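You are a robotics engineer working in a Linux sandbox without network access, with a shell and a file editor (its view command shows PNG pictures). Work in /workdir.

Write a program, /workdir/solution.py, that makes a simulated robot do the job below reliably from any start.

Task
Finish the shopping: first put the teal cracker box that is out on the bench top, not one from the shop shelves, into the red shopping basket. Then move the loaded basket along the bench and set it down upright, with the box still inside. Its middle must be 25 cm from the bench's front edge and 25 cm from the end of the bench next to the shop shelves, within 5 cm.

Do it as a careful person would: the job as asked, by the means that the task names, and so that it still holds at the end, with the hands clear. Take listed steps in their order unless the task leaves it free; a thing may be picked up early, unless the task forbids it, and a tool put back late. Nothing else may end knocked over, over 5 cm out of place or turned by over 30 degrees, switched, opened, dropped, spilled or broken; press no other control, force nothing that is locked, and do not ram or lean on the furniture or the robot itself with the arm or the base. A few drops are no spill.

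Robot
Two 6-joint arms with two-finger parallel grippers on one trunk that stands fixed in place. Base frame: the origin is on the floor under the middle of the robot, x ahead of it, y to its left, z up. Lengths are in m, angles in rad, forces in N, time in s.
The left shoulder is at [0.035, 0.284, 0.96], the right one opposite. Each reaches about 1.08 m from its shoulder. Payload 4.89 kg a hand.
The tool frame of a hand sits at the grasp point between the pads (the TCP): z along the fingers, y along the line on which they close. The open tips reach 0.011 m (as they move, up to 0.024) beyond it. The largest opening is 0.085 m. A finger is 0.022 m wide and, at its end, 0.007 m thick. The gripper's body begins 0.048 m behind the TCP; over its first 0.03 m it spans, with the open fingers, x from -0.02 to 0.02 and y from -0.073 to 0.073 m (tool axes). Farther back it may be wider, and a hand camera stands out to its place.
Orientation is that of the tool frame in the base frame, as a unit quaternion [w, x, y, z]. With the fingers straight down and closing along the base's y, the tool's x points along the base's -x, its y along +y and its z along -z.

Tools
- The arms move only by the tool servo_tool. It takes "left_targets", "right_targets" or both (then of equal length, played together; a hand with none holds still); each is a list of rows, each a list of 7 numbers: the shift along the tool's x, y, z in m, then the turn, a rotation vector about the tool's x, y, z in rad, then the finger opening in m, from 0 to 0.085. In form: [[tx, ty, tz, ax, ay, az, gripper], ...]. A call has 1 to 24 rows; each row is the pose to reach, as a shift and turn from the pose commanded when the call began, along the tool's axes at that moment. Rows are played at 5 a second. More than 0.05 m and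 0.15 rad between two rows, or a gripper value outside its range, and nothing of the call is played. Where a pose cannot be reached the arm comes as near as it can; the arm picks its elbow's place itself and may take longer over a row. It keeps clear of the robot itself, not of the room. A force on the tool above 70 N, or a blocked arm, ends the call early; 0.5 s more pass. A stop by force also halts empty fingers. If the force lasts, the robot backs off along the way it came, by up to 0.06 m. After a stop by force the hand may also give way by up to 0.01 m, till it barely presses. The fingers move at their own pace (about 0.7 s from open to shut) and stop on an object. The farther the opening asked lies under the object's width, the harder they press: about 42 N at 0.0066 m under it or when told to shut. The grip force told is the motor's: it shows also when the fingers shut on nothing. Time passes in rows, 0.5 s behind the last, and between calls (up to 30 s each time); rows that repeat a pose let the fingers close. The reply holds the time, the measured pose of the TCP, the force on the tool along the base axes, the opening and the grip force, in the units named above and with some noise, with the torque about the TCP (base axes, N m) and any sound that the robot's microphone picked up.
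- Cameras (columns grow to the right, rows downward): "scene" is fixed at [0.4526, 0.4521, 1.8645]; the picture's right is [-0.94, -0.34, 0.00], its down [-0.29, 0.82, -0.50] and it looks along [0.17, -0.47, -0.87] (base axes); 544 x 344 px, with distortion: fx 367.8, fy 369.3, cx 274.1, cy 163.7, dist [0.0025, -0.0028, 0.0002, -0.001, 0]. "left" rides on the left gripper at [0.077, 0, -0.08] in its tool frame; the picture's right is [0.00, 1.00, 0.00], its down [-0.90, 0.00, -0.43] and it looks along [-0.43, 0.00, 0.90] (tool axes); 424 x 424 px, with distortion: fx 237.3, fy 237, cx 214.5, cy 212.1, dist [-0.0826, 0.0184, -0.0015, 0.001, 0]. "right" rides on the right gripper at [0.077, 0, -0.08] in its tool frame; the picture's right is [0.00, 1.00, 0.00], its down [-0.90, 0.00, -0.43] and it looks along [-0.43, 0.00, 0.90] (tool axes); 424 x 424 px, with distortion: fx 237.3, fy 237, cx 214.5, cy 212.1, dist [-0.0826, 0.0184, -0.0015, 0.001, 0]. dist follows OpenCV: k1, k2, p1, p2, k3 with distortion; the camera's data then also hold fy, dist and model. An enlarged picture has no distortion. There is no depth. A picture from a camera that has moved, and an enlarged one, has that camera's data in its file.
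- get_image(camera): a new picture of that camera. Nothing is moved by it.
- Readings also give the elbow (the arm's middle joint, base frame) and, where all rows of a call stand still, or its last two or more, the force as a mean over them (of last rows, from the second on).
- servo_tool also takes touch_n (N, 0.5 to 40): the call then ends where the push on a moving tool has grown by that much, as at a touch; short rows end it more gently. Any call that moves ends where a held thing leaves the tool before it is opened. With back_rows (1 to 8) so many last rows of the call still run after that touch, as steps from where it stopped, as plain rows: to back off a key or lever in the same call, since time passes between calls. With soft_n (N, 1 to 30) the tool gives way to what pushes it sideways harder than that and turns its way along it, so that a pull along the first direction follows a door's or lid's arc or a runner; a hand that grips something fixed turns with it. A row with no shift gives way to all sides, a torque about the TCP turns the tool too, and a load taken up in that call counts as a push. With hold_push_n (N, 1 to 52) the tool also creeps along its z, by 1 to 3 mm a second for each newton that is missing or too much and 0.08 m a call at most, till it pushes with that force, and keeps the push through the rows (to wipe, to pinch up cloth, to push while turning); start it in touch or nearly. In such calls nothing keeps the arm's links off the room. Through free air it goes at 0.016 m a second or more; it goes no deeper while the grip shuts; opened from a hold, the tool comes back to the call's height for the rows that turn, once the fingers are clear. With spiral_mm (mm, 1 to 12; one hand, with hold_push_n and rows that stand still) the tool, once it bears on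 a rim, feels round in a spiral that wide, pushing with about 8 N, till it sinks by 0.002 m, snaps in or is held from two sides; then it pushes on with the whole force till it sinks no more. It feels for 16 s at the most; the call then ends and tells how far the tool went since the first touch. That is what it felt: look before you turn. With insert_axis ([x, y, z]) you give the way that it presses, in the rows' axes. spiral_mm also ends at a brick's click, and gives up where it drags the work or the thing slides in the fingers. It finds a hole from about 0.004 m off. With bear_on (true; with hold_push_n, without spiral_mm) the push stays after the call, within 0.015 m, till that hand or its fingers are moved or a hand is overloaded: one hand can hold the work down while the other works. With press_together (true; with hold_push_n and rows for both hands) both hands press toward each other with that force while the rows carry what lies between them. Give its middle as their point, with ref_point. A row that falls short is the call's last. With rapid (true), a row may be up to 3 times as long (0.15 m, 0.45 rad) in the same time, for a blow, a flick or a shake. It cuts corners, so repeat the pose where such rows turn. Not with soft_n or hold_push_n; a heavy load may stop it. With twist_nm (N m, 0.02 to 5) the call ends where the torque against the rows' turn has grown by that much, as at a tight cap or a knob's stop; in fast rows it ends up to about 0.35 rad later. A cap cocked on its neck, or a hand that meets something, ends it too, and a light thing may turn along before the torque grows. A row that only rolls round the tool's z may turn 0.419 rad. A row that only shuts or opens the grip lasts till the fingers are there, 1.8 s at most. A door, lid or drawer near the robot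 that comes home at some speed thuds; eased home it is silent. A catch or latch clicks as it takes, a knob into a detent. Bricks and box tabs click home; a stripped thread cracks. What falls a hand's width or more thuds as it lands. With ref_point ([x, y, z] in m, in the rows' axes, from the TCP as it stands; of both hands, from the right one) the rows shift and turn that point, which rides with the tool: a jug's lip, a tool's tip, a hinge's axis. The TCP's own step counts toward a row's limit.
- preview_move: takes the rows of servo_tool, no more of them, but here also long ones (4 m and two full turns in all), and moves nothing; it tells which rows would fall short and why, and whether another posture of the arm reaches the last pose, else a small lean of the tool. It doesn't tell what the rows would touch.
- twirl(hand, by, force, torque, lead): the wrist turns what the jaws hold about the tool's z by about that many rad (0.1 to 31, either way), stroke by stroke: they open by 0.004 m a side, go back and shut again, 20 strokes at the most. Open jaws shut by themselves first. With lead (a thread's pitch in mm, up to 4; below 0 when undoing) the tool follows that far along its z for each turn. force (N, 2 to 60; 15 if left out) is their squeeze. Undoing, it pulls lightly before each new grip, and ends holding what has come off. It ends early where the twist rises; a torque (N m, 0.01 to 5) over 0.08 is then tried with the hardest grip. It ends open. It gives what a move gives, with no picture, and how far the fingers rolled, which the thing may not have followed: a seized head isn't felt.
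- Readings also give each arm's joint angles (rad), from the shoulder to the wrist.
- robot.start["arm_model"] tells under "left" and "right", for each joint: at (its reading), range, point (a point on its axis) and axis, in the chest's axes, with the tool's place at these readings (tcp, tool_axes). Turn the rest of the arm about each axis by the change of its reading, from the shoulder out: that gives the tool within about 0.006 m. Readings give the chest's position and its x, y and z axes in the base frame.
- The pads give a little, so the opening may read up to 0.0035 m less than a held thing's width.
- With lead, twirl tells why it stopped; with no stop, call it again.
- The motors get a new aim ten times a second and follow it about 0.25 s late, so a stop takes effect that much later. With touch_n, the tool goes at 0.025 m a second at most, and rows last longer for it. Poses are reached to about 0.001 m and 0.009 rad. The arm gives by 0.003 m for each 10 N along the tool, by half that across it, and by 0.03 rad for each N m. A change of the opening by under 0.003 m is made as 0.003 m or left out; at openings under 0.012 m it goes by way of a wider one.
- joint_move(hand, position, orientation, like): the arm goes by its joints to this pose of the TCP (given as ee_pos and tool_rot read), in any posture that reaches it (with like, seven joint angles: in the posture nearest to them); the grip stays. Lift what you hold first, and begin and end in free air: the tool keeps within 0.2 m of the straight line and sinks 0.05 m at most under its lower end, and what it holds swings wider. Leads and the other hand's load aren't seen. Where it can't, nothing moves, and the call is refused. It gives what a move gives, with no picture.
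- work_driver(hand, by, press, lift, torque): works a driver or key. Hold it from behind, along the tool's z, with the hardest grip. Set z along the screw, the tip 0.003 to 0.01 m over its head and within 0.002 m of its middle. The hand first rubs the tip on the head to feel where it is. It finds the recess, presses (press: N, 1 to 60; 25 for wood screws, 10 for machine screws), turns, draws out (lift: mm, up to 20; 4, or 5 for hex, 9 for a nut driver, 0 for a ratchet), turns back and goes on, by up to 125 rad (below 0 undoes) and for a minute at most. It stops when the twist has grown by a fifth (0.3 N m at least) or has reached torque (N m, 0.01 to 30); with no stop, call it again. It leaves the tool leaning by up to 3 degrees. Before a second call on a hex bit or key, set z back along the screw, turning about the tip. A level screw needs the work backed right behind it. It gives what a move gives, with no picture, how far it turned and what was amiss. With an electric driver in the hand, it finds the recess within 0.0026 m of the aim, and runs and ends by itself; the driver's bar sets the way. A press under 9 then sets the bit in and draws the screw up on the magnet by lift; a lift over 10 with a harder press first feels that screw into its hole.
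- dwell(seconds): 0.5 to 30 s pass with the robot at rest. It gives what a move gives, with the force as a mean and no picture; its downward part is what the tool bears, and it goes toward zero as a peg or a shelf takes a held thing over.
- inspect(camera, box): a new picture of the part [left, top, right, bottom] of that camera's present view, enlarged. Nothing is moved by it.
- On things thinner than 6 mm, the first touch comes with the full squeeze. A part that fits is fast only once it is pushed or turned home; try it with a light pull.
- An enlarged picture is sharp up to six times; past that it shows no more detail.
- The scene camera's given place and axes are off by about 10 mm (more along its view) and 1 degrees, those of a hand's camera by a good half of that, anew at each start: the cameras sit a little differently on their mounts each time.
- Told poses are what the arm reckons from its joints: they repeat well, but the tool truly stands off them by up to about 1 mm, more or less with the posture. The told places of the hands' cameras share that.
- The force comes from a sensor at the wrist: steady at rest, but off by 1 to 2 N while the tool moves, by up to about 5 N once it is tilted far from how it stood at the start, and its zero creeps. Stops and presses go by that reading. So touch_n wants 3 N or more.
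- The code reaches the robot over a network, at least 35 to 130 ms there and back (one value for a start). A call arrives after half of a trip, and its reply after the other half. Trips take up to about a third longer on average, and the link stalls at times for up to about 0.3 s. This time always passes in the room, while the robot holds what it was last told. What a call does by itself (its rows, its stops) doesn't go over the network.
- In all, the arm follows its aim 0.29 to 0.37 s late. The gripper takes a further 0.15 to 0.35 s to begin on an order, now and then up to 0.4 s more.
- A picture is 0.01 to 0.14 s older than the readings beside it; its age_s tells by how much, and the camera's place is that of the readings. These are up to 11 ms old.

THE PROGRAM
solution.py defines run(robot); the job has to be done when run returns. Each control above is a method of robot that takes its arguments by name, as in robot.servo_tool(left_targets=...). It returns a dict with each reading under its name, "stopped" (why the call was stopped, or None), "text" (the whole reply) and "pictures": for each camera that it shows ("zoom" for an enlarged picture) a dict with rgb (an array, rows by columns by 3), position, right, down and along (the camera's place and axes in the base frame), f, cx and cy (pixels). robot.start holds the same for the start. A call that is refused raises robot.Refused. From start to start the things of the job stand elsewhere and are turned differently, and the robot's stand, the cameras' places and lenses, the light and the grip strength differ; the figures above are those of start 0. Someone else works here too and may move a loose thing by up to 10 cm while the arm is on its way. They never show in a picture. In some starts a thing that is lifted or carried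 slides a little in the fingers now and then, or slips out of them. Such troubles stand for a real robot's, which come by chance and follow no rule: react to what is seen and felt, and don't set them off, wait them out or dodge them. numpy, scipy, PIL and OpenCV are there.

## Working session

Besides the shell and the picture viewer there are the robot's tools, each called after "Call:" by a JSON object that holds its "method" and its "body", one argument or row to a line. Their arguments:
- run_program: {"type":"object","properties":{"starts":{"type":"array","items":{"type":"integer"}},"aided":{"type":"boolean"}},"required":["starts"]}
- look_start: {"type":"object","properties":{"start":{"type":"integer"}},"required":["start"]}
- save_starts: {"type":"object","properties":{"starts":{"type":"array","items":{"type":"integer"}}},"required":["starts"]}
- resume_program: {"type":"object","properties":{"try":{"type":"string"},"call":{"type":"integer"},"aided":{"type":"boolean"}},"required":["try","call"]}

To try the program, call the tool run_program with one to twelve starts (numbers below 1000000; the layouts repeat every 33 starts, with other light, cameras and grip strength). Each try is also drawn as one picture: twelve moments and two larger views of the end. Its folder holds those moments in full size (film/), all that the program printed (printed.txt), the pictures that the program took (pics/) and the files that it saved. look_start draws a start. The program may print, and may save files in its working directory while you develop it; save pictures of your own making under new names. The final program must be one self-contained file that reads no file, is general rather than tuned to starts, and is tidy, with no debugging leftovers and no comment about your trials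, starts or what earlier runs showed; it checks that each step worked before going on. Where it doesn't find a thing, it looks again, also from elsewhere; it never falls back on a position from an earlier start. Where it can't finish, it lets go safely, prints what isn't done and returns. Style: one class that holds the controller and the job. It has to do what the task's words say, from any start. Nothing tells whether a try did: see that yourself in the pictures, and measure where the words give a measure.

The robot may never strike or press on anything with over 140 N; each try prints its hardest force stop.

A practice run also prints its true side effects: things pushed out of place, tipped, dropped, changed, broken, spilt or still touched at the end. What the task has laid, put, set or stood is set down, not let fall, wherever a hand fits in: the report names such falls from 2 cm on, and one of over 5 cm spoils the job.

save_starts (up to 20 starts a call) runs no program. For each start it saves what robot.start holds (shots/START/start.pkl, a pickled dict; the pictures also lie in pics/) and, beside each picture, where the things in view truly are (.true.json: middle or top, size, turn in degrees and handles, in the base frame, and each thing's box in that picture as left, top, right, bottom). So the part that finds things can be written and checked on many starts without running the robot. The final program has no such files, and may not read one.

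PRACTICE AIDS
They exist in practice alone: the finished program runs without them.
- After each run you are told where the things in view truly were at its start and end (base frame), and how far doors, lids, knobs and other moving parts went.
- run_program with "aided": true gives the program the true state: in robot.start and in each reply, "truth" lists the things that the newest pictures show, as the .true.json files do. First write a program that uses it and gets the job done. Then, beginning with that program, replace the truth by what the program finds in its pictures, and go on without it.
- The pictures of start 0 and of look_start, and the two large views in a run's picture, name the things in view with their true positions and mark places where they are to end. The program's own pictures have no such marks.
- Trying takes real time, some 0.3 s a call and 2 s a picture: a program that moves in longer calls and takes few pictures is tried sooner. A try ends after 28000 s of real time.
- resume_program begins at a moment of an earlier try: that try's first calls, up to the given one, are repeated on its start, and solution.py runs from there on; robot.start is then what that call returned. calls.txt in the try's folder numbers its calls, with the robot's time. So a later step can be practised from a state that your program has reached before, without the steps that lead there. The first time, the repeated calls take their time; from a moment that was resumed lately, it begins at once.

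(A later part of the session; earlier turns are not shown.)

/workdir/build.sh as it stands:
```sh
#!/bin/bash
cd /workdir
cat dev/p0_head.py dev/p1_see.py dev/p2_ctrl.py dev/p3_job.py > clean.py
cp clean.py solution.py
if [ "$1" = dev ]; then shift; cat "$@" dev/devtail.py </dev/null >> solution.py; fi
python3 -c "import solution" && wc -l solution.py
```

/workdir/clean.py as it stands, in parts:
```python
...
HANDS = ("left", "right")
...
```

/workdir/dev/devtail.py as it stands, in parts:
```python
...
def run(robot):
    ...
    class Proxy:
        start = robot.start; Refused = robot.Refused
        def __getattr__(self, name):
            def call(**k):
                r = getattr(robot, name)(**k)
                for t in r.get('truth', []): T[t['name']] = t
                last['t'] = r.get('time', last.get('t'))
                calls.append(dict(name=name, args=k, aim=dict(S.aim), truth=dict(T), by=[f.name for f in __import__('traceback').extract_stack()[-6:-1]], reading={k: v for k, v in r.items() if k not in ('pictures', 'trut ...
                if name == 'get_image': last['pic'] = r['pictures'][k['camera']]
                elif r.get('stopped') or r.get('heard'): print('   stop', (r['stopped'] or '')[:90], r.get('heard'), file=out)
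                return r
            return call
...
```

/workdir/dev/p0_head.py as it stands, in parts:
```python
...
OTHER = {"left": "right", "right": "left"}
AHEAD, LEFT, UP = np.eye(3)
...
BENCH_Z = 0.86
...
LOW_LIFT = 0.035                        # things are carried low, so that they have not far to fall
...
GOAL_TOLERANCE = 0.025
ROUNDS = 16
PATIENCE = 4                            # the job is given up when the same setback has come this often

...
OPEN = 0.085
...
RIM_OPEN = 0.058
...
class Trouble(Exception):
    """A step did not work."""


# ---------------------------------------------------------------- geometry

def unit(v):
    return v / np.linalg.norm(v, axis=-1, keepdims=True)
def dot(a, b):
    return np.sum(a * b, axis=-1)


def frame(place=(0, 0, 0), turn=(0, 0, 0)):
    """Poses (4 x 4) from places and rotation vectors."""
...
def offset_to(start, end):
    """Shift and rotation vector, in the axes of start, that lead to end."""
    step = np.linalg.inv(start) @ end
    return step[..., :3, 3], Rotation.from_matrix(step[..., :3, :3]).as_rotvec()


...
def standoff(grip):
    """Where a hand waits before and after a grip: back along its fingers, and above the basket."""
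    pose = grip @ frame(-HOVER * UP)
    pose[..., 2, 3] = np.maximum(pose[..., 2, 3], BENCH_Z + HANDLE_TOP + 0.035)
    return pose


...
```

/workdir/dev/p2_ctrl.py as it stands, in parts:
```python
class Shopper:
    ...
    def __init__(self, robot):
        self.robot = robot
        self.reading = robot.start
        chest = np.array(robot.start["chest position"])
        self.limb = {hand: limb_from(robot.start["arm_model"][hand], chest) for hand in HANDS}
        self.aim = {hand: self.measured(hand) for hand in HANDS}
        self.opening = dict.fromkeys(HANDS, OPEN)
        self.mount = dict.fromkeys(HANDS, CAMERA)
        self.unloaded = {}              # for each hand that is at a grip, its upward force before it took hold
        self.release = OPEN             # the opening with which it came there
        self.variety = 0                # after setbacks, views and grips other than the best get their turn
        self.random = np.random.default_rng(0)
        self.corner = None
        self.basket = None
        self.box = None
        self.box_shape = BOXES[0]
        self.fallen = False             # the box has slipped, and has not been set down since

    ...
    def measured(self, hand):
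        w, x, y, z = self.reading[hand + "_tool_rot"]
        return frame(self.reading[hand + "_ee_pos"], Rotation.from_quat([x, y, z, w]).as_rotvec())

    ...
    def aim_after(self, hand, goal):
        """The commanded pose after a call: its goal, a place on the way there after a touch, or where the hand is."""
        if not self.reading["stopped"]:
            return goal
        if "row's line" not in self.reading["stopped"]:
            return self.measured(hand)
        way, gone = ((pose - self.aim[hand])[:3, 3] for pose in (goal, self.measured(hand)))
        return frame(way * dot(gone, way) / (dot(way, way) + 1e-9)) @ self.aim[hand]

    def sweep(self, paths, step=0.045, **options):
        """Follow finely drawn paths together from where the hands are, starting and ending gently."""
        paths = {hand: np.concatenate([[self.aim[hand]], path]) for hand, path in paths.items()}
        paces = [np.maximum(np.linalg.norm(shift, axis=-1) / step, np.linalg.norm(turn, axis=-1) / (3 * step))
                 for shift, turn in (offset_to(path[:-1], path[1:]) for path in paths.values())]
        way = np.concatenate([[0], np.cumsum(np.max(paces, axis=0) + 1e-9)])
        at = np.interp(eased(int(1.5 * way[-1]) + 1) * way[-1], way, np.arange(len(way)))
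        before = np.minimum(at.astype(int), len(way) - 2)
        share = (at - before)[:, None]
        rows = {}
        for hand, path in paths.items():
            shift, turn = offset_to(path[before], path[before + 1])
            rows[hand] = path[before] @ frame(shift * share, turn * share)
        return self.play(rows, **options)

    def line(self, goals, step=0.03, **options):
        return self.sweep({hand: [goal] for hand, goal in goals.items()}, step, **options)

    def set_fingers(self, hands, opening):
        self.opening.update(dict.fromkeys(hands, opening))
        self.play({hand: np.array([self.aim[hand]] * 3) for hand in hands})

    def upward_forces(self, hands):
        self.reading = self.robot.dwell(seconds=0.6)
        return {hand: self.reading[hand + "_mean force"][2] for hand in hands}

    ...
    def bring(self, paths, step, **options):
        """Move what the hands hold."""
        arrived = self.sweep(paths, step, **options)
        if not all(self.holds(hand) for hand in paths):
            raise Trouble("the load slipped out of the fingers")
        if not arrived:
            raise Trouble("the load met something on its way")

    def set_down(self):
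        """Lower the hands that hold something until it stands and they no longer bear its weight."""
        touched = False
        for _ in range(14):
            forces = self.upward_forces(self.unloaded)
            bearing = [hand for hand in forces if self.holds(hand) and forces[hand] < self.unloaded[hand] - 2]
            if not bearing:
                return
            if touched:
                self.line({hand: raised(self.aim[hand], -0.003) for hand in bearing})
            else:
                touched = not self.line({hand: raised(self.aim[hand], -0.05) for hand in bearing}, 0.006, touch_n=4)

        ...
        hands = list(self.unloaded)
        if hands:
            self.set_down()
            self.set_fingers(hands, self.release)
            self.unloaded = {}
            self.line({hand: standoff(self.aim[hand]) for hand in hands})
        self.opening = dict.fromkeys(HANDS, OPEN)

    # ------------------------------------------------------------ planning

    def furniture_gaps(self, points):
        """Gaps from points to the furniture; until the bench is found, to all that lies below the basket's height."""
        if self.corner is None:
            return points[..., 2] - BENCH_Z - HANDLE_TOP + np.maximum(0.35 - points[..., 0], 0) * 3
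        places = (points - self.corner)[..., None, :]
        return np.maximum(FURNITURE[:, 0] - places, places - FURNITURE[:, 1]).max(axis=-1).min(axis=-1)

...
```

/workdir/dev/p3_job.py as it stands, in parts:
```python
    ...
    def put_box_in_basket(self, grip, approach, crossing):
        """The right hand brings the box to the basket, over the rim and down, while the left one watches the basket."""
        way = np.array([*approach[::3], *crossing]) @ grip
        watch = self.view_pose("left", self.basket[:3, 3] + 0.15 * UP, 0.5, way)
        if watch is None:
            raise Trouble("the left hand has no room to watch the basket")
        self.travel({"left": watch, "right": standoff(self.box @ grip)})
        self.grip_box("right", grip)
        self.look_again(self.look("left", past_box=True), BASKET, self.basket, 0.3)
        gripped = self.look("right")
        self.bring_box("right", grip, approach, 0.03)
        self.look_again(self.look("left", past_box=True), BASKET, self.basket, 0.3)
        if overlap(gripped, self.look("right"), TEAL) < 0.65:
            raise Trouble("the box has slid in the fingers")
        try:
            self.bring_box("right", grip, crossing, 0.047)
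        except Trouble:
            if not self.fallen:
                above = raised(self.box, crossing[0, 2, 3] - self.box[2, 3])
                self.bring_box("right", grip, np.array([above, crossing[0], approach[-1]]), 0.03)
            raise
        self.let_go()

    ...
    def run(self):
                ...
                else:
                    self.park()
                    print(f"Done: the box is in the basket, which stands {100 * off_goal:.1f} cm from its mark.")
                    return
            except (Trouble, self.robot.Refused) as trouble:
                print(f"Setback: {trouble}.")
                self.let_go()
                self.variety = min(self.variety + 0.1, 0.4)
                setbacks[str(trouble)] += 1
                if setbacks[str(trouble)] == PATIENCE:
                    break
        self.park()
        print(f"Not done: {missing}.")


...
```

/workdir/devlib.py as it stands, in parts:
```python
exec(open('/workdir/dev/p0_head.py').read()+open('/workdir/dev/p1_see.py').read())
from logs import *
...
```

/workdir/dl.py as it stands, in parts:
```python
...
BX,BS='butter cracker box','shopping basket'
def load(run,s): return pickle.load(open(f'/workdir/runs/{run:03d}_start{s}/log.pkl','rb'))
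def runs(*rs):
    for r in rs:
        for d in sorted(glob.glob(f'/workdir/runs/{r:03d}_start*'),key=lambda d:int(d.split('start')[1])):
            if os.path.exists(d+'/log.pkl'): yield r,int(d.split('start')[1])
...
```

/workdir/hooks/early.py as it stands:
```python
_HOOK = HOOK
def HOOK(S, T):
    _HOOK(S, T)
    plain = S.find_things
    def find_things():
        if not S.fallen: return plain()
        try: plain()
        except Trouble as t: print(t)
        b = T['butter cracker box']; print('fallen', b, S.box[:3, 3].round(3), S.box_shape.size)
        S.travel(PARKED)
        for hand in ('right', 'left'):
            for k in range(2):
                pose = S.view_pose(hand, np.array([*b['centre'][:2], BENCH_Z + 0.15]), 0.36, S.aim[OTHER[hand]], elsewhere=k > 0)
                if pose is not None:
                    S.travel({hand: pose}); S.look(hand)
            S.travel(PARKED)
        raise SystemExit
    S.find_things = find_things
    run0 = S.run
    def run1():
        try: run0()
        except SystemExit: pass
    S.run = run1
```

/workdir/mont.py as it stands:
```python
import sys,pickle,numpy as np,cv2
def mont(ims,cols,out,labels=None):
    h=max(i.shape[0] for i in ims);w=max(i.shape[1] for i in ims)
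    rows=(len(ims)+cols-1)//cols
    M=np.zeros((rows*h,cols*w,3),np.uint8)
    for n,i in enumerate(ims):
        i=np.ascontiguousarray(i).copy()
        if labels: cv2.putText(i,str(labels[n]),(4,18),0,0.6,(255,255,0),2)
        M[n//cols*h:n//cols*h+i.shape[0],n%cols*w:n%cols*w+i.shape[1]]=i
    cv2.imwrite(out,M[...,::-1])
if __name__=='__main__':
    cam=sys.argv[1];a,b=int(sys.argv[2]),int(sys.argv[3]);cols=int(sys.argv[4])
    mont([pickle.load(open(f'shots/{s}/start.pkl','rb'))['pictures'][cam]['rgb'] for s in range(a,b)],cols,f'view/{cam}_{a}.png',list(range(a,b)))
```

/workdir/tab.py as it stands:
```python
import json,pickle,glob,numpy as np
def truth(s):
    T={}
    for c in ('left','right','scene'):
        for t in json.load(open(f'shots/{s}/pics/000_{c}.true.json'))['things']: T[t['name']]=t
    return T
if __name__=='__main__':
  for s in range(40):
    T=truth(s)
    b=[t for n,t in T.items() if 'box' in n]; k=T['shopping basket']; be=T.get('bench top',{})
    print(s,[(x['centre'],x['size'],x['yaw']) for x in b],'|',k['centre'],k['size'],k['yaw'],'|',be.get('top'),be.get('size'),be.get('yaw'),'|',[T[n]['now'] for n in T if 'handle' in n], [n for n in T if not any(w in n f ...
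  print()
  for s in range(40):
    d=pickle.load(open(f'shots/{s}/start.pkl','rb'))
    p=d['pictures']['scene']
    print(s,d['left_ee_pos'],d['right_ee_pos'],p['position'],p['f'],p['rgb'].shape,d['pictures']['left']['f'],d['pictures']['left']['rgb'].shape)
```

```bash
cd /workdir && cat > mom.py <<'EOF'
from dl import *
L=load(int(sys.argv[1]),int(sys.argv[2])); a,b=int(sys.argv[3]),int(sys.argv[4]); C=L['calls']
for i in range(a,min(b,len(C))):
    c=C[i]; r=c['reading']
    if c['name']=='get_image': continue
    o=f"{i+1:3d} {r['time']:6.1f} {[n for n in c['by'] if n not in ('g','play','sweep','line','call')][-1][:6]:6s}"
    for h in HANDS:
        F=r.get(h+'_mean force',r[h+'_force']); M=r[h+'_moment']; p=r[h+'_ee_pos']
        o+=f" |{p[0]*1e3:4.0f}{p[1]*1e3:5.0f}{p[2]*1e3:5.0f} F{F[0]:5.1f}{F[1]:5.1f}{F[2]:5.1f} M{M[0]:5.2f}{M[1]:5.2f}{M[2]:5.2f} w{r[h+'_gripper_width']*1e3:4.1f}"
    T=c['truth']
    print(o,*([round(x*1e3) for x in T[BS]['centre']] if BS in T else []),T.get(BS,{}).get('tilt'),(r.get('stopped') or '')[11:24])
EOF
python mom.py 27 2021 51 70; python mom.py 27 2039 71 90; python - <<'EOF'
from dl import *
L=load(27,2021); print(L['calls'][57]['reading']['text']); print(L['calls'][57]['truth'].keys()); print(L['calls'][66]['reading'].keys())
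EOF
```

```text
 52  105.0 upward | 791  216 1148 F -0.6  0.5 -0.3 M-0.07-0.10 0.01 w58.5 | 732  -91 1147 F  2.2 -0.6  1.1 M 0.15 0.43 0.15 w57.9 792 64 975 0 
 53  109.4 reach_ | 792  203 1059 F -0.1 -0.1  0.1 M 0.02-0.01 0.01 w58.5 | 791  -79 1081 F  2.1 -0.1  1.2 M 0.05 0.42 0.10 w57.9 792 64 975 0 
 56  112.0 set_fi | 792  202 1058 F  0.0 -1.6 -0.3 M-0.73-0.22 0.03 w16.5 | 791  -78 1081 F  1.4  1.0  1.4 M 0.04 0.44 0.13 w16.8 792 65 975 0 
 57  114.4 bring  | 792  204 1094 F  0.1 -0.1 -8.2 M 0.60 0.17-0.04 w17.1 | 792  -79 1115 F  2.4 -0.7  0.7 M 0.14 0.40 0.15 w 0.0 791 81 990 9 row 7 (right 
 58  115.6 upward | 792  204 1094 F -0.3 -0.1 -9.5 M 0.62 0.05-0.09 w17.1 | 792  -79 1115 F  2.5 -0.5  0.8 M 0.12 0.44 0.13 w 0.0 791 81 990 9 
 59  116.9 set_do | 792  204 1093 F -1.4 -0.4 -8.0 M 0.52-0.47-0.17 w17.1 | 792  -79 1115 F  2.5 -0.2  1.2 M 0.09 0.47 0.11 w 0.0 791 81 990 9 row 4 (left h
 60  118.1 upward | 792  203 1094 F  0.4  0.2 -7.3 M 0.46 0.46-0.14 w17.1 | 792  -79 1115 F  2.6 -0.3  1.1 M 0.13 0.44 0.14 w 0.0 791 81 990 9 
 61  119.1 set_do | 792  204 1093 F -0.5  2.1 -3.9 M 0.25-0.11-0.05 w17.1 | 792  -79 1115 F  2.7 -0.2  0.9 M 0.08 0.45 0.11 w 0.0 792 81 989 8 
 62  120.2 upward | 792  204 1092 F -0.3  2.4 -4.0 M 0.06 0.23-0.03 w17.1 | 792  -79 1115 F  2.5 -0.3  1.1 M 0.10 0.46 0.11 w 0.0 792 81 989 8 
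 63  121.2 set_do | 792  204 1090 F -0.7  2.7 -2.1 M-0.14-0.10 0.01 w17.1 | 792  -79 1115 F  2.5 -0.2  1.1 M 0.08 0.45 0.10 w 0.0 791 79 988 8 
 64  122.4 upward | 792  204 1090 F -0.2  1.9 -2.8 M-0.01-0.40 0.09 w17.1 | 792  -79 1115 F  2.5 -0.3  1.1 M 0.08 0.47 0.10 w 0.0 791 79 988 8 
 65  123.4 set_do | 792  204 1088 F -0.1  3.6 -0.3 M-0.47 0.17-0.09 w17.1 | 792  -79 1115 F  2.7 -0.4  1.0 M 0.11 0.46 0.13 w 0.0 792 79 987 7 
 66  124.6 upward | 792  204 1088 F -0.1  2.9 -1.3 M-0.38-0.03-0.04 w17.1 | 792  -79 1115 F  2.5 -0.3  1.1 M 0.11 0.47 0.13 w 0.0 792 79 987 7 
 67  127.3 set_fi | 792  204 1086 F -0.0 -0.1 -6.0 M-0.25-0.02 0.01 w57.6 | 792  -79 1115 F  2.2 -0.1  1.0 M 0.08 0.45 0.10 w57.9 791 97 986 6 
 68  129.1 let_go | 791  215 1174 F  0.5  0.9 -1.9 M-0.02 0.06-0.01 w57.9 | 732  -92 1181 F  2.3  0.1  0.4 M 0.08 0.37 0.07 w57.9 789 140 1008 22 
 69  134.6 travel | 791  216 1174 F  0.1  2.0 -0.7 M-0.03 0.05 0.00 w85.2 | 543 -418 1298 F  0.4 -0.3  0.0 M 0.05 0.08 0.00 w84.9 789 150 1004 19 
 70  137.8 travel | 791  216 1174 F -0.5  2.1 -0.5 M-0.02 0.02 0.03 w85.2 | 420 -450 1330 F -0.1 -0.5 -0.3 M 0.07-0.02 0.00 w84.9 789 150 1004 19 
 72  135.2 upward | 725  197 1149 F  0.3 -0.6  1.1 M 0.08 0.04 0.01 w58.5 | 542 -170 1152 F  0.1 -0.2  0.1 M 0.07 0.02 0.03 w58.5 664 19 975 0 
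 73  139.6 reach_ | 728  185 1060 F -0.1  0.3  0.5 M-0.05 0.00 0.03 w58.5 | 561 -152 1066 F  0.0  0.2  0.5 M-0.01 0.04 0.01 w58.5 664 19 975 0 
 76  142.1 set_fi | 728  184 1059 F  0.1 -1.9  0.9 M-0.48 0.12-0.05 w15.7 | 562 -152 1066 F  0.4  0.5  0.7 M 0.12-0.43 0.08 w16.5 664 23 975 0 
 77  144.3 bring  | 728  184 1094 F -1.0 -3.2 -3.7 M-0.46 0.12 0.05 w16.0 | 562 -151 1101 F  0.9  3.2 -7.2 M 0.13 0.22 0.18 w16.5 663 23 1010 1 
 78  149.9 bring  | 785  566 1096 F  0.3  2.2 -6.0 M 0.27 0.11-0.23 w17.1 | 618  228 1103 F -0.5 -4.7  3.2 M-0.05 0.04-0.17 w15.7 717 419 992 8 
 79  151.1 upward | 785  566 1097 F  0.6  2.8 -6.3 M 0.35 0.02-0.20 w17.1 | 618  228 1103 F -0.5 -4.6  3.0 M 0.00 0.01-0.16 w15.7 717 420 992 8 
 80  152.4 set_do | 785  566 1096 F  1.2  3.3 -5.9 M 0.04 0.19-0.08 w17.1 | 618  228 1103 F -1.9 -4.1 -0.5 M 0.13 0.00-0.02 w15.7 716 420 991 8 row 4 (left h
 81  153.6 upward | 785  566 1096 F  1.2  3.3 -6.2 M 0.08 0.09-0.05 w17.1 | 618  228 1103 F -1.7 -3.8 -0.3 M 0.15 0.02-0.02 w15.7 716 420 991 8 
 82  154.6 set_do | 785  566 1094 F  0.6  3.8 -3.4 M 0.34 0.02-0.23 w17.1 | 618  228 1103 F -0.6 -1.7  0.6 M 0.00 0.13 0.01 w15.7 716 420 990 8 
 83  155.8 upward | 785  566 1094 F  0.9  3.6 -2.9 M 0.09 0.54-0.18 w17.1 | 618  228 1103 F -0.8 -1.6  0.6 M-0.07 0.00-0.07 w15.7 716 419 990 8 
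 84  156.8 set_do | 785  566 1092 F  1.9  4.6 -1.1 M 0.01 0.56-0.16 w17.1 | 618  228 1103 F -0.6 -1.5  1.6 M-0.13-0.01-0.14 w15.7 716 419 989 8 
 85  158.0 upward | 785  566 1092 F  1.7  4.6 -2.6 M 0.16-0.13-0.12 w17.1 | 618  228 1103 F -0.6 -2.2  1.5 M 0.05 0.11-0.01 w15.7 716 419 989 8 
 86  159.2 set_do | 784  566 1090 F  1.6  7.0  1.3 M-0.28 0.31-0.12 w17.1 | 618  228 1103 F -2.1 -2.5  1.9 M 0.01-0.14-0.09 w15.7 715 419 988 8 
 87  160.4 upward | 785  566 1090 F  1.1  5.2 -0.6 M-0.03-0.07 0.00 w17.1 | 618  228 1103 F -1.9 -2.0  2.0 M 0.01 0.05-0.08 w15.7 715 418 988 8 
 88  163.2 set_fi | 785  566 1088 F -0.5 -0.1 -3.9 M-0.17-0.04 0.04 w57.1 | 618  228 1102 F -0.5 -0.2  0.5 M 0.02-0.05 0.00 w58.5 716 434 987 7 
 89  165.0 let_go | 781  576 1177 F  0.2  0.1  0.2 M-0.03 0.03-0.01 w57.7 | 598  210 1189 F  0.0  0.3 -0.2 M 0.01 0.00 0.01 w58.5 724 475 975 0 
 90  170.6 travel | 781  576 1176 F  0.7 -0.1  0.4 M 0.01 0.09 0.00 w85.1 | 442 -438 1335 F  0.6  0.0  0.4 M 0.01 0.09 0.00 w85.1 724 476 975 0 
time: 115.6
left_ee_pos: [0.792, 0.2036, 1.0945]
left_tool_rot: [0.001, -0.027, 0.997, -0.067]
left_force: [-0.4, -0.3, -9.6]
left_mean force: [-0.29, -0.15, -9.46]
left_moment: [0.62, 0.05, -0.09]
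left_gripper_width: 0.0171
left_grasp_force: 36.4
left_joint angles: [0.068, 0.63, 0.0, 0.867, 1.511, 1.436, 0.124]
left_elbow: [0.3091, 0.396, 1.3039]
right_ee_pos: [0.7917, -0.0789, 1.1152]
right_tool_rot: [-0.077, 0.932, -0.001, 0.355]
right_force: [2.6, -0.5, 0.8]
right_mean force: [2.53, -0.54, 0.78]
right_moment: [0.12, 0.44, 0.13]
right_gripper_width: 0.0
right_grasp_force: 34.4
right_joint angles: [0.284, 0.454, 0.0, 1.417, 2.613, 1.62, -2.875]
right_elbow: [0.2371, -0.3612, 1.3421]
chest position: [0.0001, 0.0002, 0.9597]
chest axes: [[1.0, 0.0, -0.0002], [0.0, 1.0, 0.0], [0.0002, 0.0, 1.0]]
dict_keys(['butter cracker box', 'shopping basket', 'bench top', 'shopping basket right handle', 'flap', 'shopping basket left handle', 'coin', 'void key', 'clear key', 'no sale key', 'total key', '0 key', 'cash key', 'ink pad lid', 'cocoa cookie box', 'ink pad', '3 key', '2 key', '1 key', 'five dollar bill', '4 key', '5 key', 'front case flap', 'right case flap', 'left case flap', 'shipping case', 'back case flap', 'cash drawer'])
dict_keys(['stopped', 'text', 'time', 'left_ee_pos', 'left_tool_rot', 'left_force', 'left_mean force', 'left_moment', 'left_gripper_width', 'left_grasp_force', 'left_joint angles', 'left_elbow', 'right_ee_pos', 'right_tool_rot', 'right_force', 'right_mean force', 'right_moment', 'right_gripper_width', 'right_grasp_force', 'right_joint angles', 'right_elbow', "left joints allow a turn about the tool's z of", "right joints allow a turn about the tool's z of", 'chest position', 'chest axes'])
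```

```bash
cd /workdir && mkdir -p old/v3 && cp dev/*.py old/v3/ && cat > fstat.py <<'EOF'
from dl import *
E=[];H=[]
for r,s in runs(*map(int,sys.argv[1:])):
    try: L=load(r,s)
    except Exception: continue
    if 'calls' not in L: continue
    C=L['calls']; un=None
    for i,c in enumerate(C):
        if 'by' not in c: break
        rd=c['reading']
        if c['name']=='dwell' and 'reach_for' in c['by']: un={h:rd[h+'_mean force'][2] for h in HANDS}; hands=None
        if un and c['name']=='servo_tool' and 'set_fingers' in c['by'] and 'let_go' in c['by']:
            for h in HANDS:
                if C[i-1]['reading'].get(h+'_gripper_width',1)<0.055: E.append((round(rd[h+'_force'][2]-un[h],1),r,s,i+1,h,round(C[i-1]['reading'][h+'_gripper_width'],3)))
E.sort(); print(len(E)); print(E[:16]); print(E[-6:])
EOF
python fstat.py $(seq 16 27)
```

```text
162
[(-5.4, 27, 2039, 88, 'left', 0.017), (-5.0, 27, 2021, 67, 'left', 0.017), (-4.9, 19, 1043, 80, 'left', 0.017), (-4.6, 23, 1043, 58, 'left', 0.017), (-1.4, 25, 5, 33, 'right', 0.045), (-1.4, 27, 2044, 97, 'left', 0.016), (-1.3, 23, 1056, 43, 'right', 0.05), (-0.9, 19, 1054, 38, 'right', 0.051), (-0.9, 27, 2034, 33, 'right', 0.046), (-0.8, 23, 1042, 43, 'right', 0.051), (-0.7, 19, 1043, 107, 'right', 0.017), (-0.7, 19, 1053, 62, 'right', 0.017), (-0.7, 24, 6, 83, 'left', 0.016), (-0.7, 27, 2023, 33, 'right', 0.044), (-0.7, 27, 2024, 90, 'right', 0.046), (-0.6, 17, 4, 69, 'right', 0.051)]
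[(0.7, 18, 1, 65, 'right', 0.05), (0.7, 27, 2032, 77, 'left', 0.015), (0.8, 27, 2022, 101, 'right', 0.051), (0.9, 19, 1050, 39, 'right', 0.05), (1.0, 23, 1048, 59, 'left', 0.017), (1.0, 27, 2023, 97, 'right', 0.011)]
```

```bash
cd /workdir && python - <<'EOF'
from dl import *
L=load(27,2021); print(L['calls'][58]['reading']['stopped']); print(L['calls'][56]['reading']['stopped']); print(L['start'].keys())
EOF
python - <<'EOF'
import re
p='/workdir/dev/p2_ctrl.py'; s=open(p).read()
old=s[s.index('        way, gone = ((pose - self.aim[hand])'):s.index('    def sweep(')]
new='''        (way, turn), (gone, _) = offset_to(self.aim[hand], goal), offset_to(self.aim[hand], self.measured(hand))
        share = dot(gone, way) / (dot(way, way) + 1e-9)
        return self.aim[hand] @ frame(share * way, share * turn)

'''
s=s.replace(old,new)
old=s[s.index('    def set_down(self):'):s.index('    # ------------------------------------------------------------ planning')]
new='''    def lowered(self, bearing, depth):
        """The gripping hands, lowered; a basket that hangs from only one of them turns down about its far foot."""
        motion = frame(-depth * UP)
        if len(bearing) < len(self.unloaded):
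            high, low = self.aim[bearing[0]][:3, 3], self.aim[OTHER[bearing[0]]][:3, 3]
            lever = 0.75 * (high - low) * [1, 1, 0]
            foot = np.append((high - lever)[:2], BENCH_Z)
            motion = frame(foot, np.cross(UP, lever) * depth / dot(lever, lever)) @ frame(-foot)
        return {hand: motion @ self.aim[hand] for hand in self.unloaded}

    def set_down(self):
        """Lower the gripping hands until their load stands and they no longer bear its weight."""
        touched = False
        for _ in range(14):
            forces = self.upward_forces(self.unloaded)
            bearing = [hand for hand in forces if forces[hand] < self.unloaded[hand] - 2]
            if not bearing:
                return
            if touched:
                self.line(self.lowered(bearing, 0.003))
            else:
                touched = not self.line(self.lowered(bearing, LOW_LIFT + 0.012), 0.006, touch_n=4)

    def let_go(self):
        """Set down whatever is held, open the fingers and draw the hands back once nothing hangs on them."""
        hands = list(self.unloaded)
        if hands:
            self.set_down()
            self.set_fingers(hands, self.release)
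            self.set_down()
            self.unloaded = {}
            self.line({hand: standoff(self.aim[hand]) for hand in hands})
        self.opening = dict.fromkeys(HANDS, OPEN)

'''
s=s.replace(old,new)
s=s.replace('raise Trouble("the load slipped out of the fingers")','raise Slip("the load slipped out of the fingers")')
open(p,'w').write(s)
p='/workdir/dev/p0_head.py'; s=open(p).read()
s=s.replace('''    """A step did not work."""
''','''    """A step did not work."""


class Slip(Trouble):
    """The load slid in the fingers or out of them; such a step is always worth another try."""
''')
s=s.replace('ROUNDS = 16','ROUNDS = 24')
s=s.replace("# the job is given up when the same setback has come this often","# the job is given up when any other setback has come this often")
open(p,'w').write(s)
p='/workdir/dev/p3_job.py'; s=open(p).read()
s=s.replace('raise Trouble("the box has slid in the fingers")','raise Slip("the box has slid in the fingers")')
s=s.replace('setbacks[str(trouble)] += 1','setbacks[str(trouble)] += not isinstance(trouble, Slip)')
open(p,'w').write(s)
EOF
grep -n "PATIENCE" dev/p0_head.py
cat > mkresume.py <<'EOF'
# builds a practice program that takes up a logged state and only lets go
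from dl import *
import pprint
r,s,n=map(int,sys.argv[1:4]); L=load(r,s); C=L['calls']
j=max(i for i in range(n) if C[i]['name']=='dwell' and 'reach_for' in C[i]['by'])
st=dict(start={k:L['start'][k] for k in ('arm_model','chest position')},aim={h:C[n]['aim'][h].tolist() for h in HANDS},
        unloaded={h:C[j]['reading'][h+'_mean force'][2] for h in HANDS},corner=L['corner'].tolist())
open('hooks/resume.py','w').write('\n\nRESUME = '+repr(st)+'''


def HOOK(S, T):
    S.aim = {h: np.array(p) for h, p in RESUME['aim'].items()}
    S.unloaded = dict(RESUME['unloaded']); S.release = RIM_OPEN; S.opening = dict.fromkeys(HANDS, 0.0); S.corner = np.array(RESUME['corner'])
    S.run = lambda: (S.let_go(), S.robot.dwell(seconds=1))
''')
EOF
sed -i 's/start = robot.start; Refused = robot.Refused/start = {**globals().get("RESUME", {}).get("start", {}), **robot.start}; Refused = robot.Refused/' dev/devtail.py
python mkresume.py 27 2021 57 && ./build.sh dev hooks/resume.py; sed -n 55,60p runs/027_start2021/calls.txt | cut -c1-200
```

```text
stopped in row 4 (left hand): the force on the tool changed by as much as was asked; the commanded pose now lies on the row's line, as far along as the tool got
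stopped in row 7 (right hand): the held thing left the tool; the commanded pose is now the measured one
dict_keys(['stopped', 'text', 'time', 'left_ee_pos', 'left_tool_rot', 'left_force', 'left_moment', 'left_gripper_width', 'left_grasp_force', 'left_joint angles', 'left_elbow', 'right_ee_pos', 'right_tool_rot', 'right_force', 'right_moment', 'right_gripper_width', 'right_grasp_force', 'right_joint angles', 'right_elbow', 'chest position', 'chest axes', 'truth', 'pictures', 'arm_model'])
34:PATIENCE = 4                            # the job is given up when any other setback has come this often
1105 solution.py
55 109.6 s get_image
56 112.0 s servo_tool
57 114.4 s servo_tool
58 115.6 s dwell
59 116.9 s servo_tool
60 118.1 s dwell
```

Call:
{"method": "resume_program", "body": {
  "try": "027_start2021",
  "call": 57,
  "aided": true
}}

```text
start 2021: the program ran to its end; ended at 148 s after 27 calls; force stops 0; side effects: none; picture: runs/028_start2021/film.png
truly, at the start (base frame, m): butter cracker box middle [0.85, -0.283, 0.966], turned 90.0 degrees; shopping basket middle [0.792, 0.064, 0.975], turned -177.0 degrees; bench top top [0.911, -0.325, 0.86], turned -90.0 degrees; shopping basket right handle middle [0.631, 0.053, 1.094], turned to 90.0 degrees (shut 90.0, open -12.0); flap middle [0.641, -0.605, 1.04], turned to -0.0 degrees (shut 0.0, open 170.0); cocoa cookie box middle [0.641, -0.605, 0.95], turned -90.0 degrees
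truly, at the end (base frame, m): butter cracker box middle [0.798, 0.113, 0.97], turned 59.0 degrees; shopping basket middle [0.792, 0.106, 0.975], turned -177.0 degrees; bench top top [0.911, -0.325, 0.86], turned -90.0 degrees; shopping basket right handle middle [0.63, 0.097, 1.094], turned to 90.0 degrees (shut 90.0, open -12.0); shopping basket left handle middle [0.954, 0.114, 1.094], turned to 90.0 degrees (shut 90.0, open -12.0); front case flap middle [1.086, 0.08, 1.067], turned to -0.0 degrees (shut 0.0, open 150.0); left case flap middle [1.13, 0.174, 1.062], turned to -0.0 degrees (shut 0.0, open 150.0); flap middle [1.13, 0.145, 1.053], turned to -0.0 degrees (shut 0.0, open 170.0); five dollar bill middle [0.925, -0.15, 0.86], its own corners [[0.887, -0.075, 0.86], [0.897, -0.23, 0.86], [0.963, -0.226, 0.86], [0.952, -0.07, 0.861]], 100% lying open; top bench drawer unit drawer middle [0.758, 0.34, 0.736], slid to 0.0 (shut 0.0, open 0.495); right case flap middle [1.13, -0.015, 1.062], turned to -0.0 degrees (shut 0.0, open 150.0); flap middle [1.13, 0.014, 1.053], turned to -0.0 degrees (shut 0.0, open 170.0); back case flap middle [1.174, 0.08, 1.067], turned to -0.0 degrees (shut 0.0, open 150.0); shipping case middle [1.13, 0.08, 0.962], turned -90.0 degrees
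truly, parts that move: shopping basket right handle turns from 90 (shut) to -12 (open) degrees: 90 at the start, 90 to 90 on the way, 90 at the end; flap turns from 0 (shut) to 170 (open) degrees: -0 at the start, -0 to -0 on the way, -0 at the end; shopping basket left handle turns from 90 (shut) to -12 (open) degrees: 90 at the start, 90 to 90 on the way, 90 at the end; void key slides from 0 (shut) to 3 (open) mm: -0 at the start, -0 to -0 on the way, -0 at the end; clear key slides from 0 (shut) to 3 (open) mm: -0 at the start, -0 to -0 on the way, -0 at the end; no sale key slides from 0 (shut) to 3 (open) mm: -0 at the start, -0 to -0 on the way, -0 at the end; total key slides from 0 (shut) to 3 (open) mm: -0 at the start, -0 to -0 on the way, -0 at the end; 0 key slides from 0 (shut) to 3 (open) mm: -0 at the start, -0 to -0 on the way, -0 at the end
```

```bash
cd /workdir && python mom.py 28 2021 0 40; python mkresume.py 27 2039 78 && ./build.sh dev hooks/resume.py
```

```text
  1  115.6 upward | 792  204 1094 F -0.3 -0.1 -9.5 M 0.62 0.05-0.09 w17.1 | 791  -79 1115 F  2.5 -0.5  0.8 M 0.12 0.44 0.13 w 0.0 791 81 990 9 
  2  117.7 set_do | 792  213 1086 F -0.1  0.5 -9.6 M 0.63-0.38-0.09 w17.1 | 792  -68 1117 F  1.8  0.0  0.7 M 0.08 0.34 0.07 w 0.0 791 87 987 7 row 7 (left h
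  3  118.8 upward | 792  212 1087 F -0.1  1.0 -7.3 M 0.53-0.65 0.10 w17.1 | 792  -69 1116 F  1.7 -0.3  0.9 M 0.10 0.35 0.12 w 0.0 791 86 987 7 
  4  119.8 set_do | 792  215 1083 F  0.9 -0.3 -7.5 M 0.51 0.28 0.05 w17.1 | 792  -65 1118 F  2.0 -0.4  0.7 M 0.13 0.35 0.11 w 0.0 792 87 985 6 
  5  121.0 upward | 792  215 1083 F  0.2  0.0 -8.0 M 0.40-0.04-0.06 w17.7 | 792  -65 1118 F  1.8 -0.6  0.8 M 0.15 0.34 0.13 w 0.0 791 87 985 6 
  6  121.9 set_do | 792  218 1080 F  0.2 -0.4 -8.8 M 0.60-0.45 0.11 w17.7 | 792  -61 1119 F  1.7 -0.7  0.7 M 0.14 0.31 0.15 w 0.0 791 89 984 5 
  7  123.1 upward | 792  218 1080 F  0.0  0.2 -7.7 M 0.44-0.21-0.03 w17.7 | 792  -61 1118 F  1.6 -0.9  0.8 M 0.11 0.34 0.11 w 0.0 791 89 984 5 
  8  124.0 set_do | 792  221 1077 F  0.0 -0.6 -8.8 M 0.53-0.13-0.06 w17.7 | 792  -58 1120 F  0.9 -0.5  0.5 M 0.13 0.22 0.09 w 0.0 791 91 983 4 
  9  125.2 upward | 792  221 1077 F  0.1 -0.3 -8.5 M 0.53-0.16-0.02 w17.7 | 792  -58 1120 F  1.3 -0.5  0.7 M 0.15 0.26 0.11 w 0.0 791 91 983 4 
 10  126.1 set_do | 792  224 1074 F  0.0  0.2 -8.2 M 0.19-0.84 0.00 w17.1 | 792  -53 1121 F  1.7 -0.3  0.4 M 0.12 0.31 0.10 w 0.0 791 93 982 4 
 11  127.3 upward | 792  224 1074 F -0.7  0.9 -7.2 M 0.33-0.08-0.18 w17.7 | 792  -53 1121 F  1.6 -0.8  0.4 M 0.18 0.30 0.15 w 0.0 792 93 981 4 
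 12  128.2 set_do | 792  228 1071 F  0.1 -0.1 -7.6 M 0.42-0.47-0.14 w17.7 | 792  -50 1121 F  2.0 -0.5  0.5 M 0.14 0.37 0.10 w 0.0 792 95 980 3 
 13  129.4 upward | 792  228 1071 F -0.5  0.6 -6.5 M 0.23-0.25-0.13 w17.7 | 792  -50 1122 F  1.9 -0.7  0.5 M 0.17 0.35 0.12 w 0.0 792 95 980 3 
 14  130.4 set_do | 792  230 1068 F -0.1  1.1 -7.0 M 0.31 0.15-0.07 w17.7 | 791  -46 1123 F  1.7 -1.0  0.8 M 0.18 0.34 0.13 w 0.0 792 97 979 2 
 15  131.5 upward | 792  231 1068 F -1.0  0.8 -7.5 M 0.49-0.21-0.03 w17.7 | 792  -46 1122 F  2.0 -1.0  0.6 M 0.18 0.35 0.14 w 0.0 792 97 978 2 
 16  132.7 set_do | 792  233 1064 F -0.8  1.2 -6.7 M 0.45-0.20 0.02 w17.7 | 792  -42 1124 F  1.9 -1.0  1.2 M 0.17 0.41 0.14 w 0.0 792 98 977 1 
 17  133.9 upward | 792  233 1065 F -0.6  1.5 -6.9 M 0.50-0.18-0.01 w17.7 | 792  -42 1124 F  1.9 -0.8  1.0 M 0.14 0.43 0.12 w 0.0 792 98 977 1 
 18  134.8 set_do | 792  236 1062 F  0.2  0.6 -6.7 M 0.45 0.03-0.07 w17.7 | 792  -39 1124 F  1.7 -0.6  0.7 M 0.16 0.32 0.10 w 0.0 792 100 976 0 
 19  136.0 upward | 792  236 1061 F  0.5  0.6 -7.4 M 0.53-0.12-0.06 w17.7 | 792  -38 1124 F  1.7 -0.6  0.8 M 0.16 0.36 0.10 w 0.0 792 100 976 0 
 20  136.9 set_do | 792  239 1060 F -0.2 -1.0 -5.8 M 0.64-0.38-0.24 w17.7 | 792  -34 1125 F  1.6 -1.2  1.2 M 0.23 0.36 0.15 w 0.0 792 102 975 0 
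 21  138.1 upward | 793  239 1060 F  0.1  1.1 -5.4 M 0.16-0.69 0.07 w17.7 | 792  -35 1125 F  1.8 -1.3  1.5 M 0.23 0.41 0.15 w 0.0 792 103 975 0 
 22  139.0 set_do | 792  242 1060 F -0.6 -1.1  6.1 M 0.60 0.77-0.34 w17.7 | 791  -30 1126 F  2.3 -1.2  0.9 M 0.22 0.41 0.13 w 0.0 792 105 976 0 
 23  140.2 upward | 792  242 1060 F -0.4 -1.1  4.3 M 0.53 0.19-0.22 w17.7 | 792  -31 1126 F  2.3 -1.1  0.8 M 0.19 0.45 0.12 w 0.0 792 105 975 0 
 24  143.2 set_fi | 792  242 1060 F -0.1  0.5 -1.6 M-0.06 0.01-0.02 w57.6 | 792  -31 1126 F  2.0 -1.1  0.8 M 0.21 0.37 0.13 w57.9 792 106 975 0 
 25  144.4 upward | 792  242 1060 F  0.0  0.4 -0.6 M-0.11-0.01-0.01 w57.6 | 792  -31 1126 F  2.0 -1.1  0.8 M 0.19 0.38 0.12 w57.9 792 106 975 0 
 26  146.1 let_go | 791  270 1141 F -0.1  0.7 -0.2 M-0.10-0.01-0.01 w57.6 | 732  -30 1194 F  2.0  0.1  0.7 M 0.07 0.37 0.00 w57.9 792 106 975 0 
 27  147.7 <lambd | 791  270 1141 F -0.1  0.7 -0.6 M-0.09 0.01-0.02 w57.6 | 732  -30 1194 F  1.9 -0.0  0.6 M 0.07 0.34 0.00 w57.9 792 106 975 0 
1105 solution.py
```

Call:
{"method": "resume_program", "body": {
  "try": "027_start2039",
  "call": 78,
  "aided": true
}}

```text
start 2039: the program ran to its end; ended at 173 s after 17 calls; force stops 0; side effects: none; picture: runs/029_start2039/film.png
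truly, at the start (base frame, m): butter cracker box middle [0.553, -0.344, 0.966], turned -14.0 degrees; shopping basket middle [0.664, 0.019, 0.975], turned 16.0 degrees; bench top top [0.861, -0.325, 0.86], turned -90.0 degrees; shopping basket left handle middle [0.508, -0.025, 1.094], turned to 90.0 degrees (shut 90.0, open -12.0)
truly, at the end (base frame, m): butter cracker box middle [0.722, 0.438, 0.97], turned -120.0 degrees; shopping basket middle [0.725, 0.438, 0.975], turned 14.0 degrees; bench top top [0.861, -0.325, 0.86], turned -90.0 degrees; shopping basket right handle middle [0.882, 0.478, 1.094], turned to 90.0 degrees (shut 90.0, open -12.0); shopping basket left handle middle [0.568, 0.4, 1.094], turned to 90.0 degrees (shut 90.0, open -12.0); jar of green olives middle [0.828, 0.907, 0.936], turned -109.0 degrees; top bench drawer unit drawer middle [0.708, 0.34, 0.736], slid to 0.0 (shut 0.0, open 0.495)
truly, parts that move: shopping basket left handle turns from 90 (shut) to -12 (open) degrees: 90 at the start, 90 to 90 on the way, 90 at the end; flap turns from 0 (shut) to 170 (open) degrees: -0 at the start, -0 to -0 on the way, -0 at the end; shopping basket right handle turns from 90 (shut) to -12 (open) degrees: 90 at the start, 90 to 90 on the way, 90 at the end; ink pad lid turns from 0 (shut) to 180 (open) degrees: -0 at the start, -0 to -0 on the way, -0 at the end; no sale key slides from 0 (shut) to 3 (open) mm: -0 at the start, -0 to -0 on the way, -0 at the end; clear key slides from 0 (shut) to 3 (open) mm: -0 at the start, -0 to -0 on the way, -0 at the end; total key slides from 0 (shut) to 3 (open) mm: -0 at the start, -0 to -0 on the way, -0 at the end; void key slides from 0 (shut) to 3 (open) mm: -0 at the start, -0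 to -0 on the way, -0 at the end
```

```bash
cd /workdir && python mom.py 29 2039 0 40
```

```text
  1  151.1 upward | 785  566 1097 F  0.6  2.8 -6.3 M 0.28 0.09-0.21 w17.1 | 618  227 1102 F -0.5 -4.6  3.0 M 0.00 0.06-0.20 w15.7 717 420 992 8 
  2  152.9 set_do | 787  571 1090 F  1.5  2.9 -5.2 M 0.27-0.42-0.04 w17.1 | 621  233 1104 F  0.1 -2.4  2.7 M 0.09 0.12 0.01 w15.7 719 422 988 7 row 6 (left h
  3  154.1 upward | 787  570 1089 F  0.9  3.4 -4.5 M 0.20 0.13-0.29 w17.1 | 621  233 1104 F  0.7 -2.2  2.6 M 0.05 0.01-0.21 w15.7 719 422 988 7 
  4  155.1 set_do | 788  572 1087 F -1.0  2.9 -3.1 M 0.12-0.03-0.32 w17.1 | 622  235 1104 F -1.6 -1.6  2.8 M 0.20 0.07-0.30 w15.7 719 423 987 7 
  5  156.3 upward | 788  572 1087 F -0.9  2.6 -3.5 M 0.35-0.59-0.23 w17.1 | 622  235 1104 F -1.1 -1.8  3.1 M 0.28 0.18-0.12 w15.7 719 423 987 7 
  6  157.3 set_do | 789  574 1084 F -0.3  1.1 -3.1 M 0.32-0.54-0.27 w17.1 | 623  238 1105 F -0.7 -1.3  1.9 M 0.10-0.09-0.08 w15.7 721 424 986 6 
  7  158.5 upward | 789  574 1084 F -0.8  1.1 -2.6 M 0.06-0.25-0.30 w17.1 | 623  238 1105 F -0.6 -1.3  2.1 M 0.06-0.08-0.10 w15.7 721 424 985 6 
  8  159.4 set_do | 791  576 1081 F -1.5  2.1 -0.4 M-0.19 0.02-0.23 w17.6 | 624  240 1106 F -0.8 -1.1  1.5 M-0.04-0.06-0.12 w15.7 722 425 984 5 
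  9  160.7 upward | 791  576 1081 F -1.7  1.4 -2.6 M-0.19-0.01-0.28 w17.6 | 624  240 1106 F -0.2 -1.5  1.4 M-0.06-0.09-0.15 w15.7 722 425 984 5 
 10  161.6 set_do | 792  578 1078 F -0.9  0.0 -2.6 M 0.33-0.67-0.23 w17.6 | 625  243 1106 F -1.1 -1.1  1.9 M-0.08-0.01-0.06 w15.7 724 426 983 4 
 11  162.8 upward | 792  578 1078 F -0.7  0.3 -1.9 M 0.15-0.31-0.29 w17.6 | 625  243 1106 F -1.2 -1.2  1.7 M-0.04-0.02-0.06 w15.1 724 426 983 4 
 12  164.0 set_do | 792  580 1075 F -0.9  2.2 -0.7 M 0.11-0.69-0.22 w17.6 | 626  245 1107 F  0.0 -1.1  0.5 M-0.06-0.12-0.01 w15.1 725 427 982 4 
 13  165.2 upward | 792  580 1075 F -1.0  2.5 -0.6 M 0.06-0.76-0.22 w17.1 | 626  245 1107 F  0.3 -0.8  0.7 M 0.06-0.06-0.03 w15.1 725 427 982 4 
 14  168.5 set_fi | 793  580 1075 F  0.1  0.1 -1.1 M 0.02 0.06-0.01 w57.7 | 626  245 1107 F -0.4 -0.4  0.2 M 0.03-0.06 0.01 w58.5 725 438 975 0 
 15  169.7 upward | 793  580 1075 F  0.5  0.1  1.0 M-0.04 0.07 0.00 w57.7 | 626  245 1107 F -0.3 -0.2  0.1 M 0.02-0.04 0.01 w58.5 725 438 975 0 
 16  171.2 let_go | 792  597 1152 F  0.0  0.2  1.3 M 0.01-0.02 0.00 w57.7 | 616  237 1164 F  0.0  0.1 -0.3 M 0.03-0.01 0.01 w58.5 725 438 975 0 
 17  172.8 <lambd | 792  597 1152 F  0.1  0.3  1.1 M-0.01 0.02 0.00 w57.7 | 616  237 1163 F -0.1  0.2 -0.4 M 0.01-0.02 0.00 w58.5 725 438 975 0 
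```

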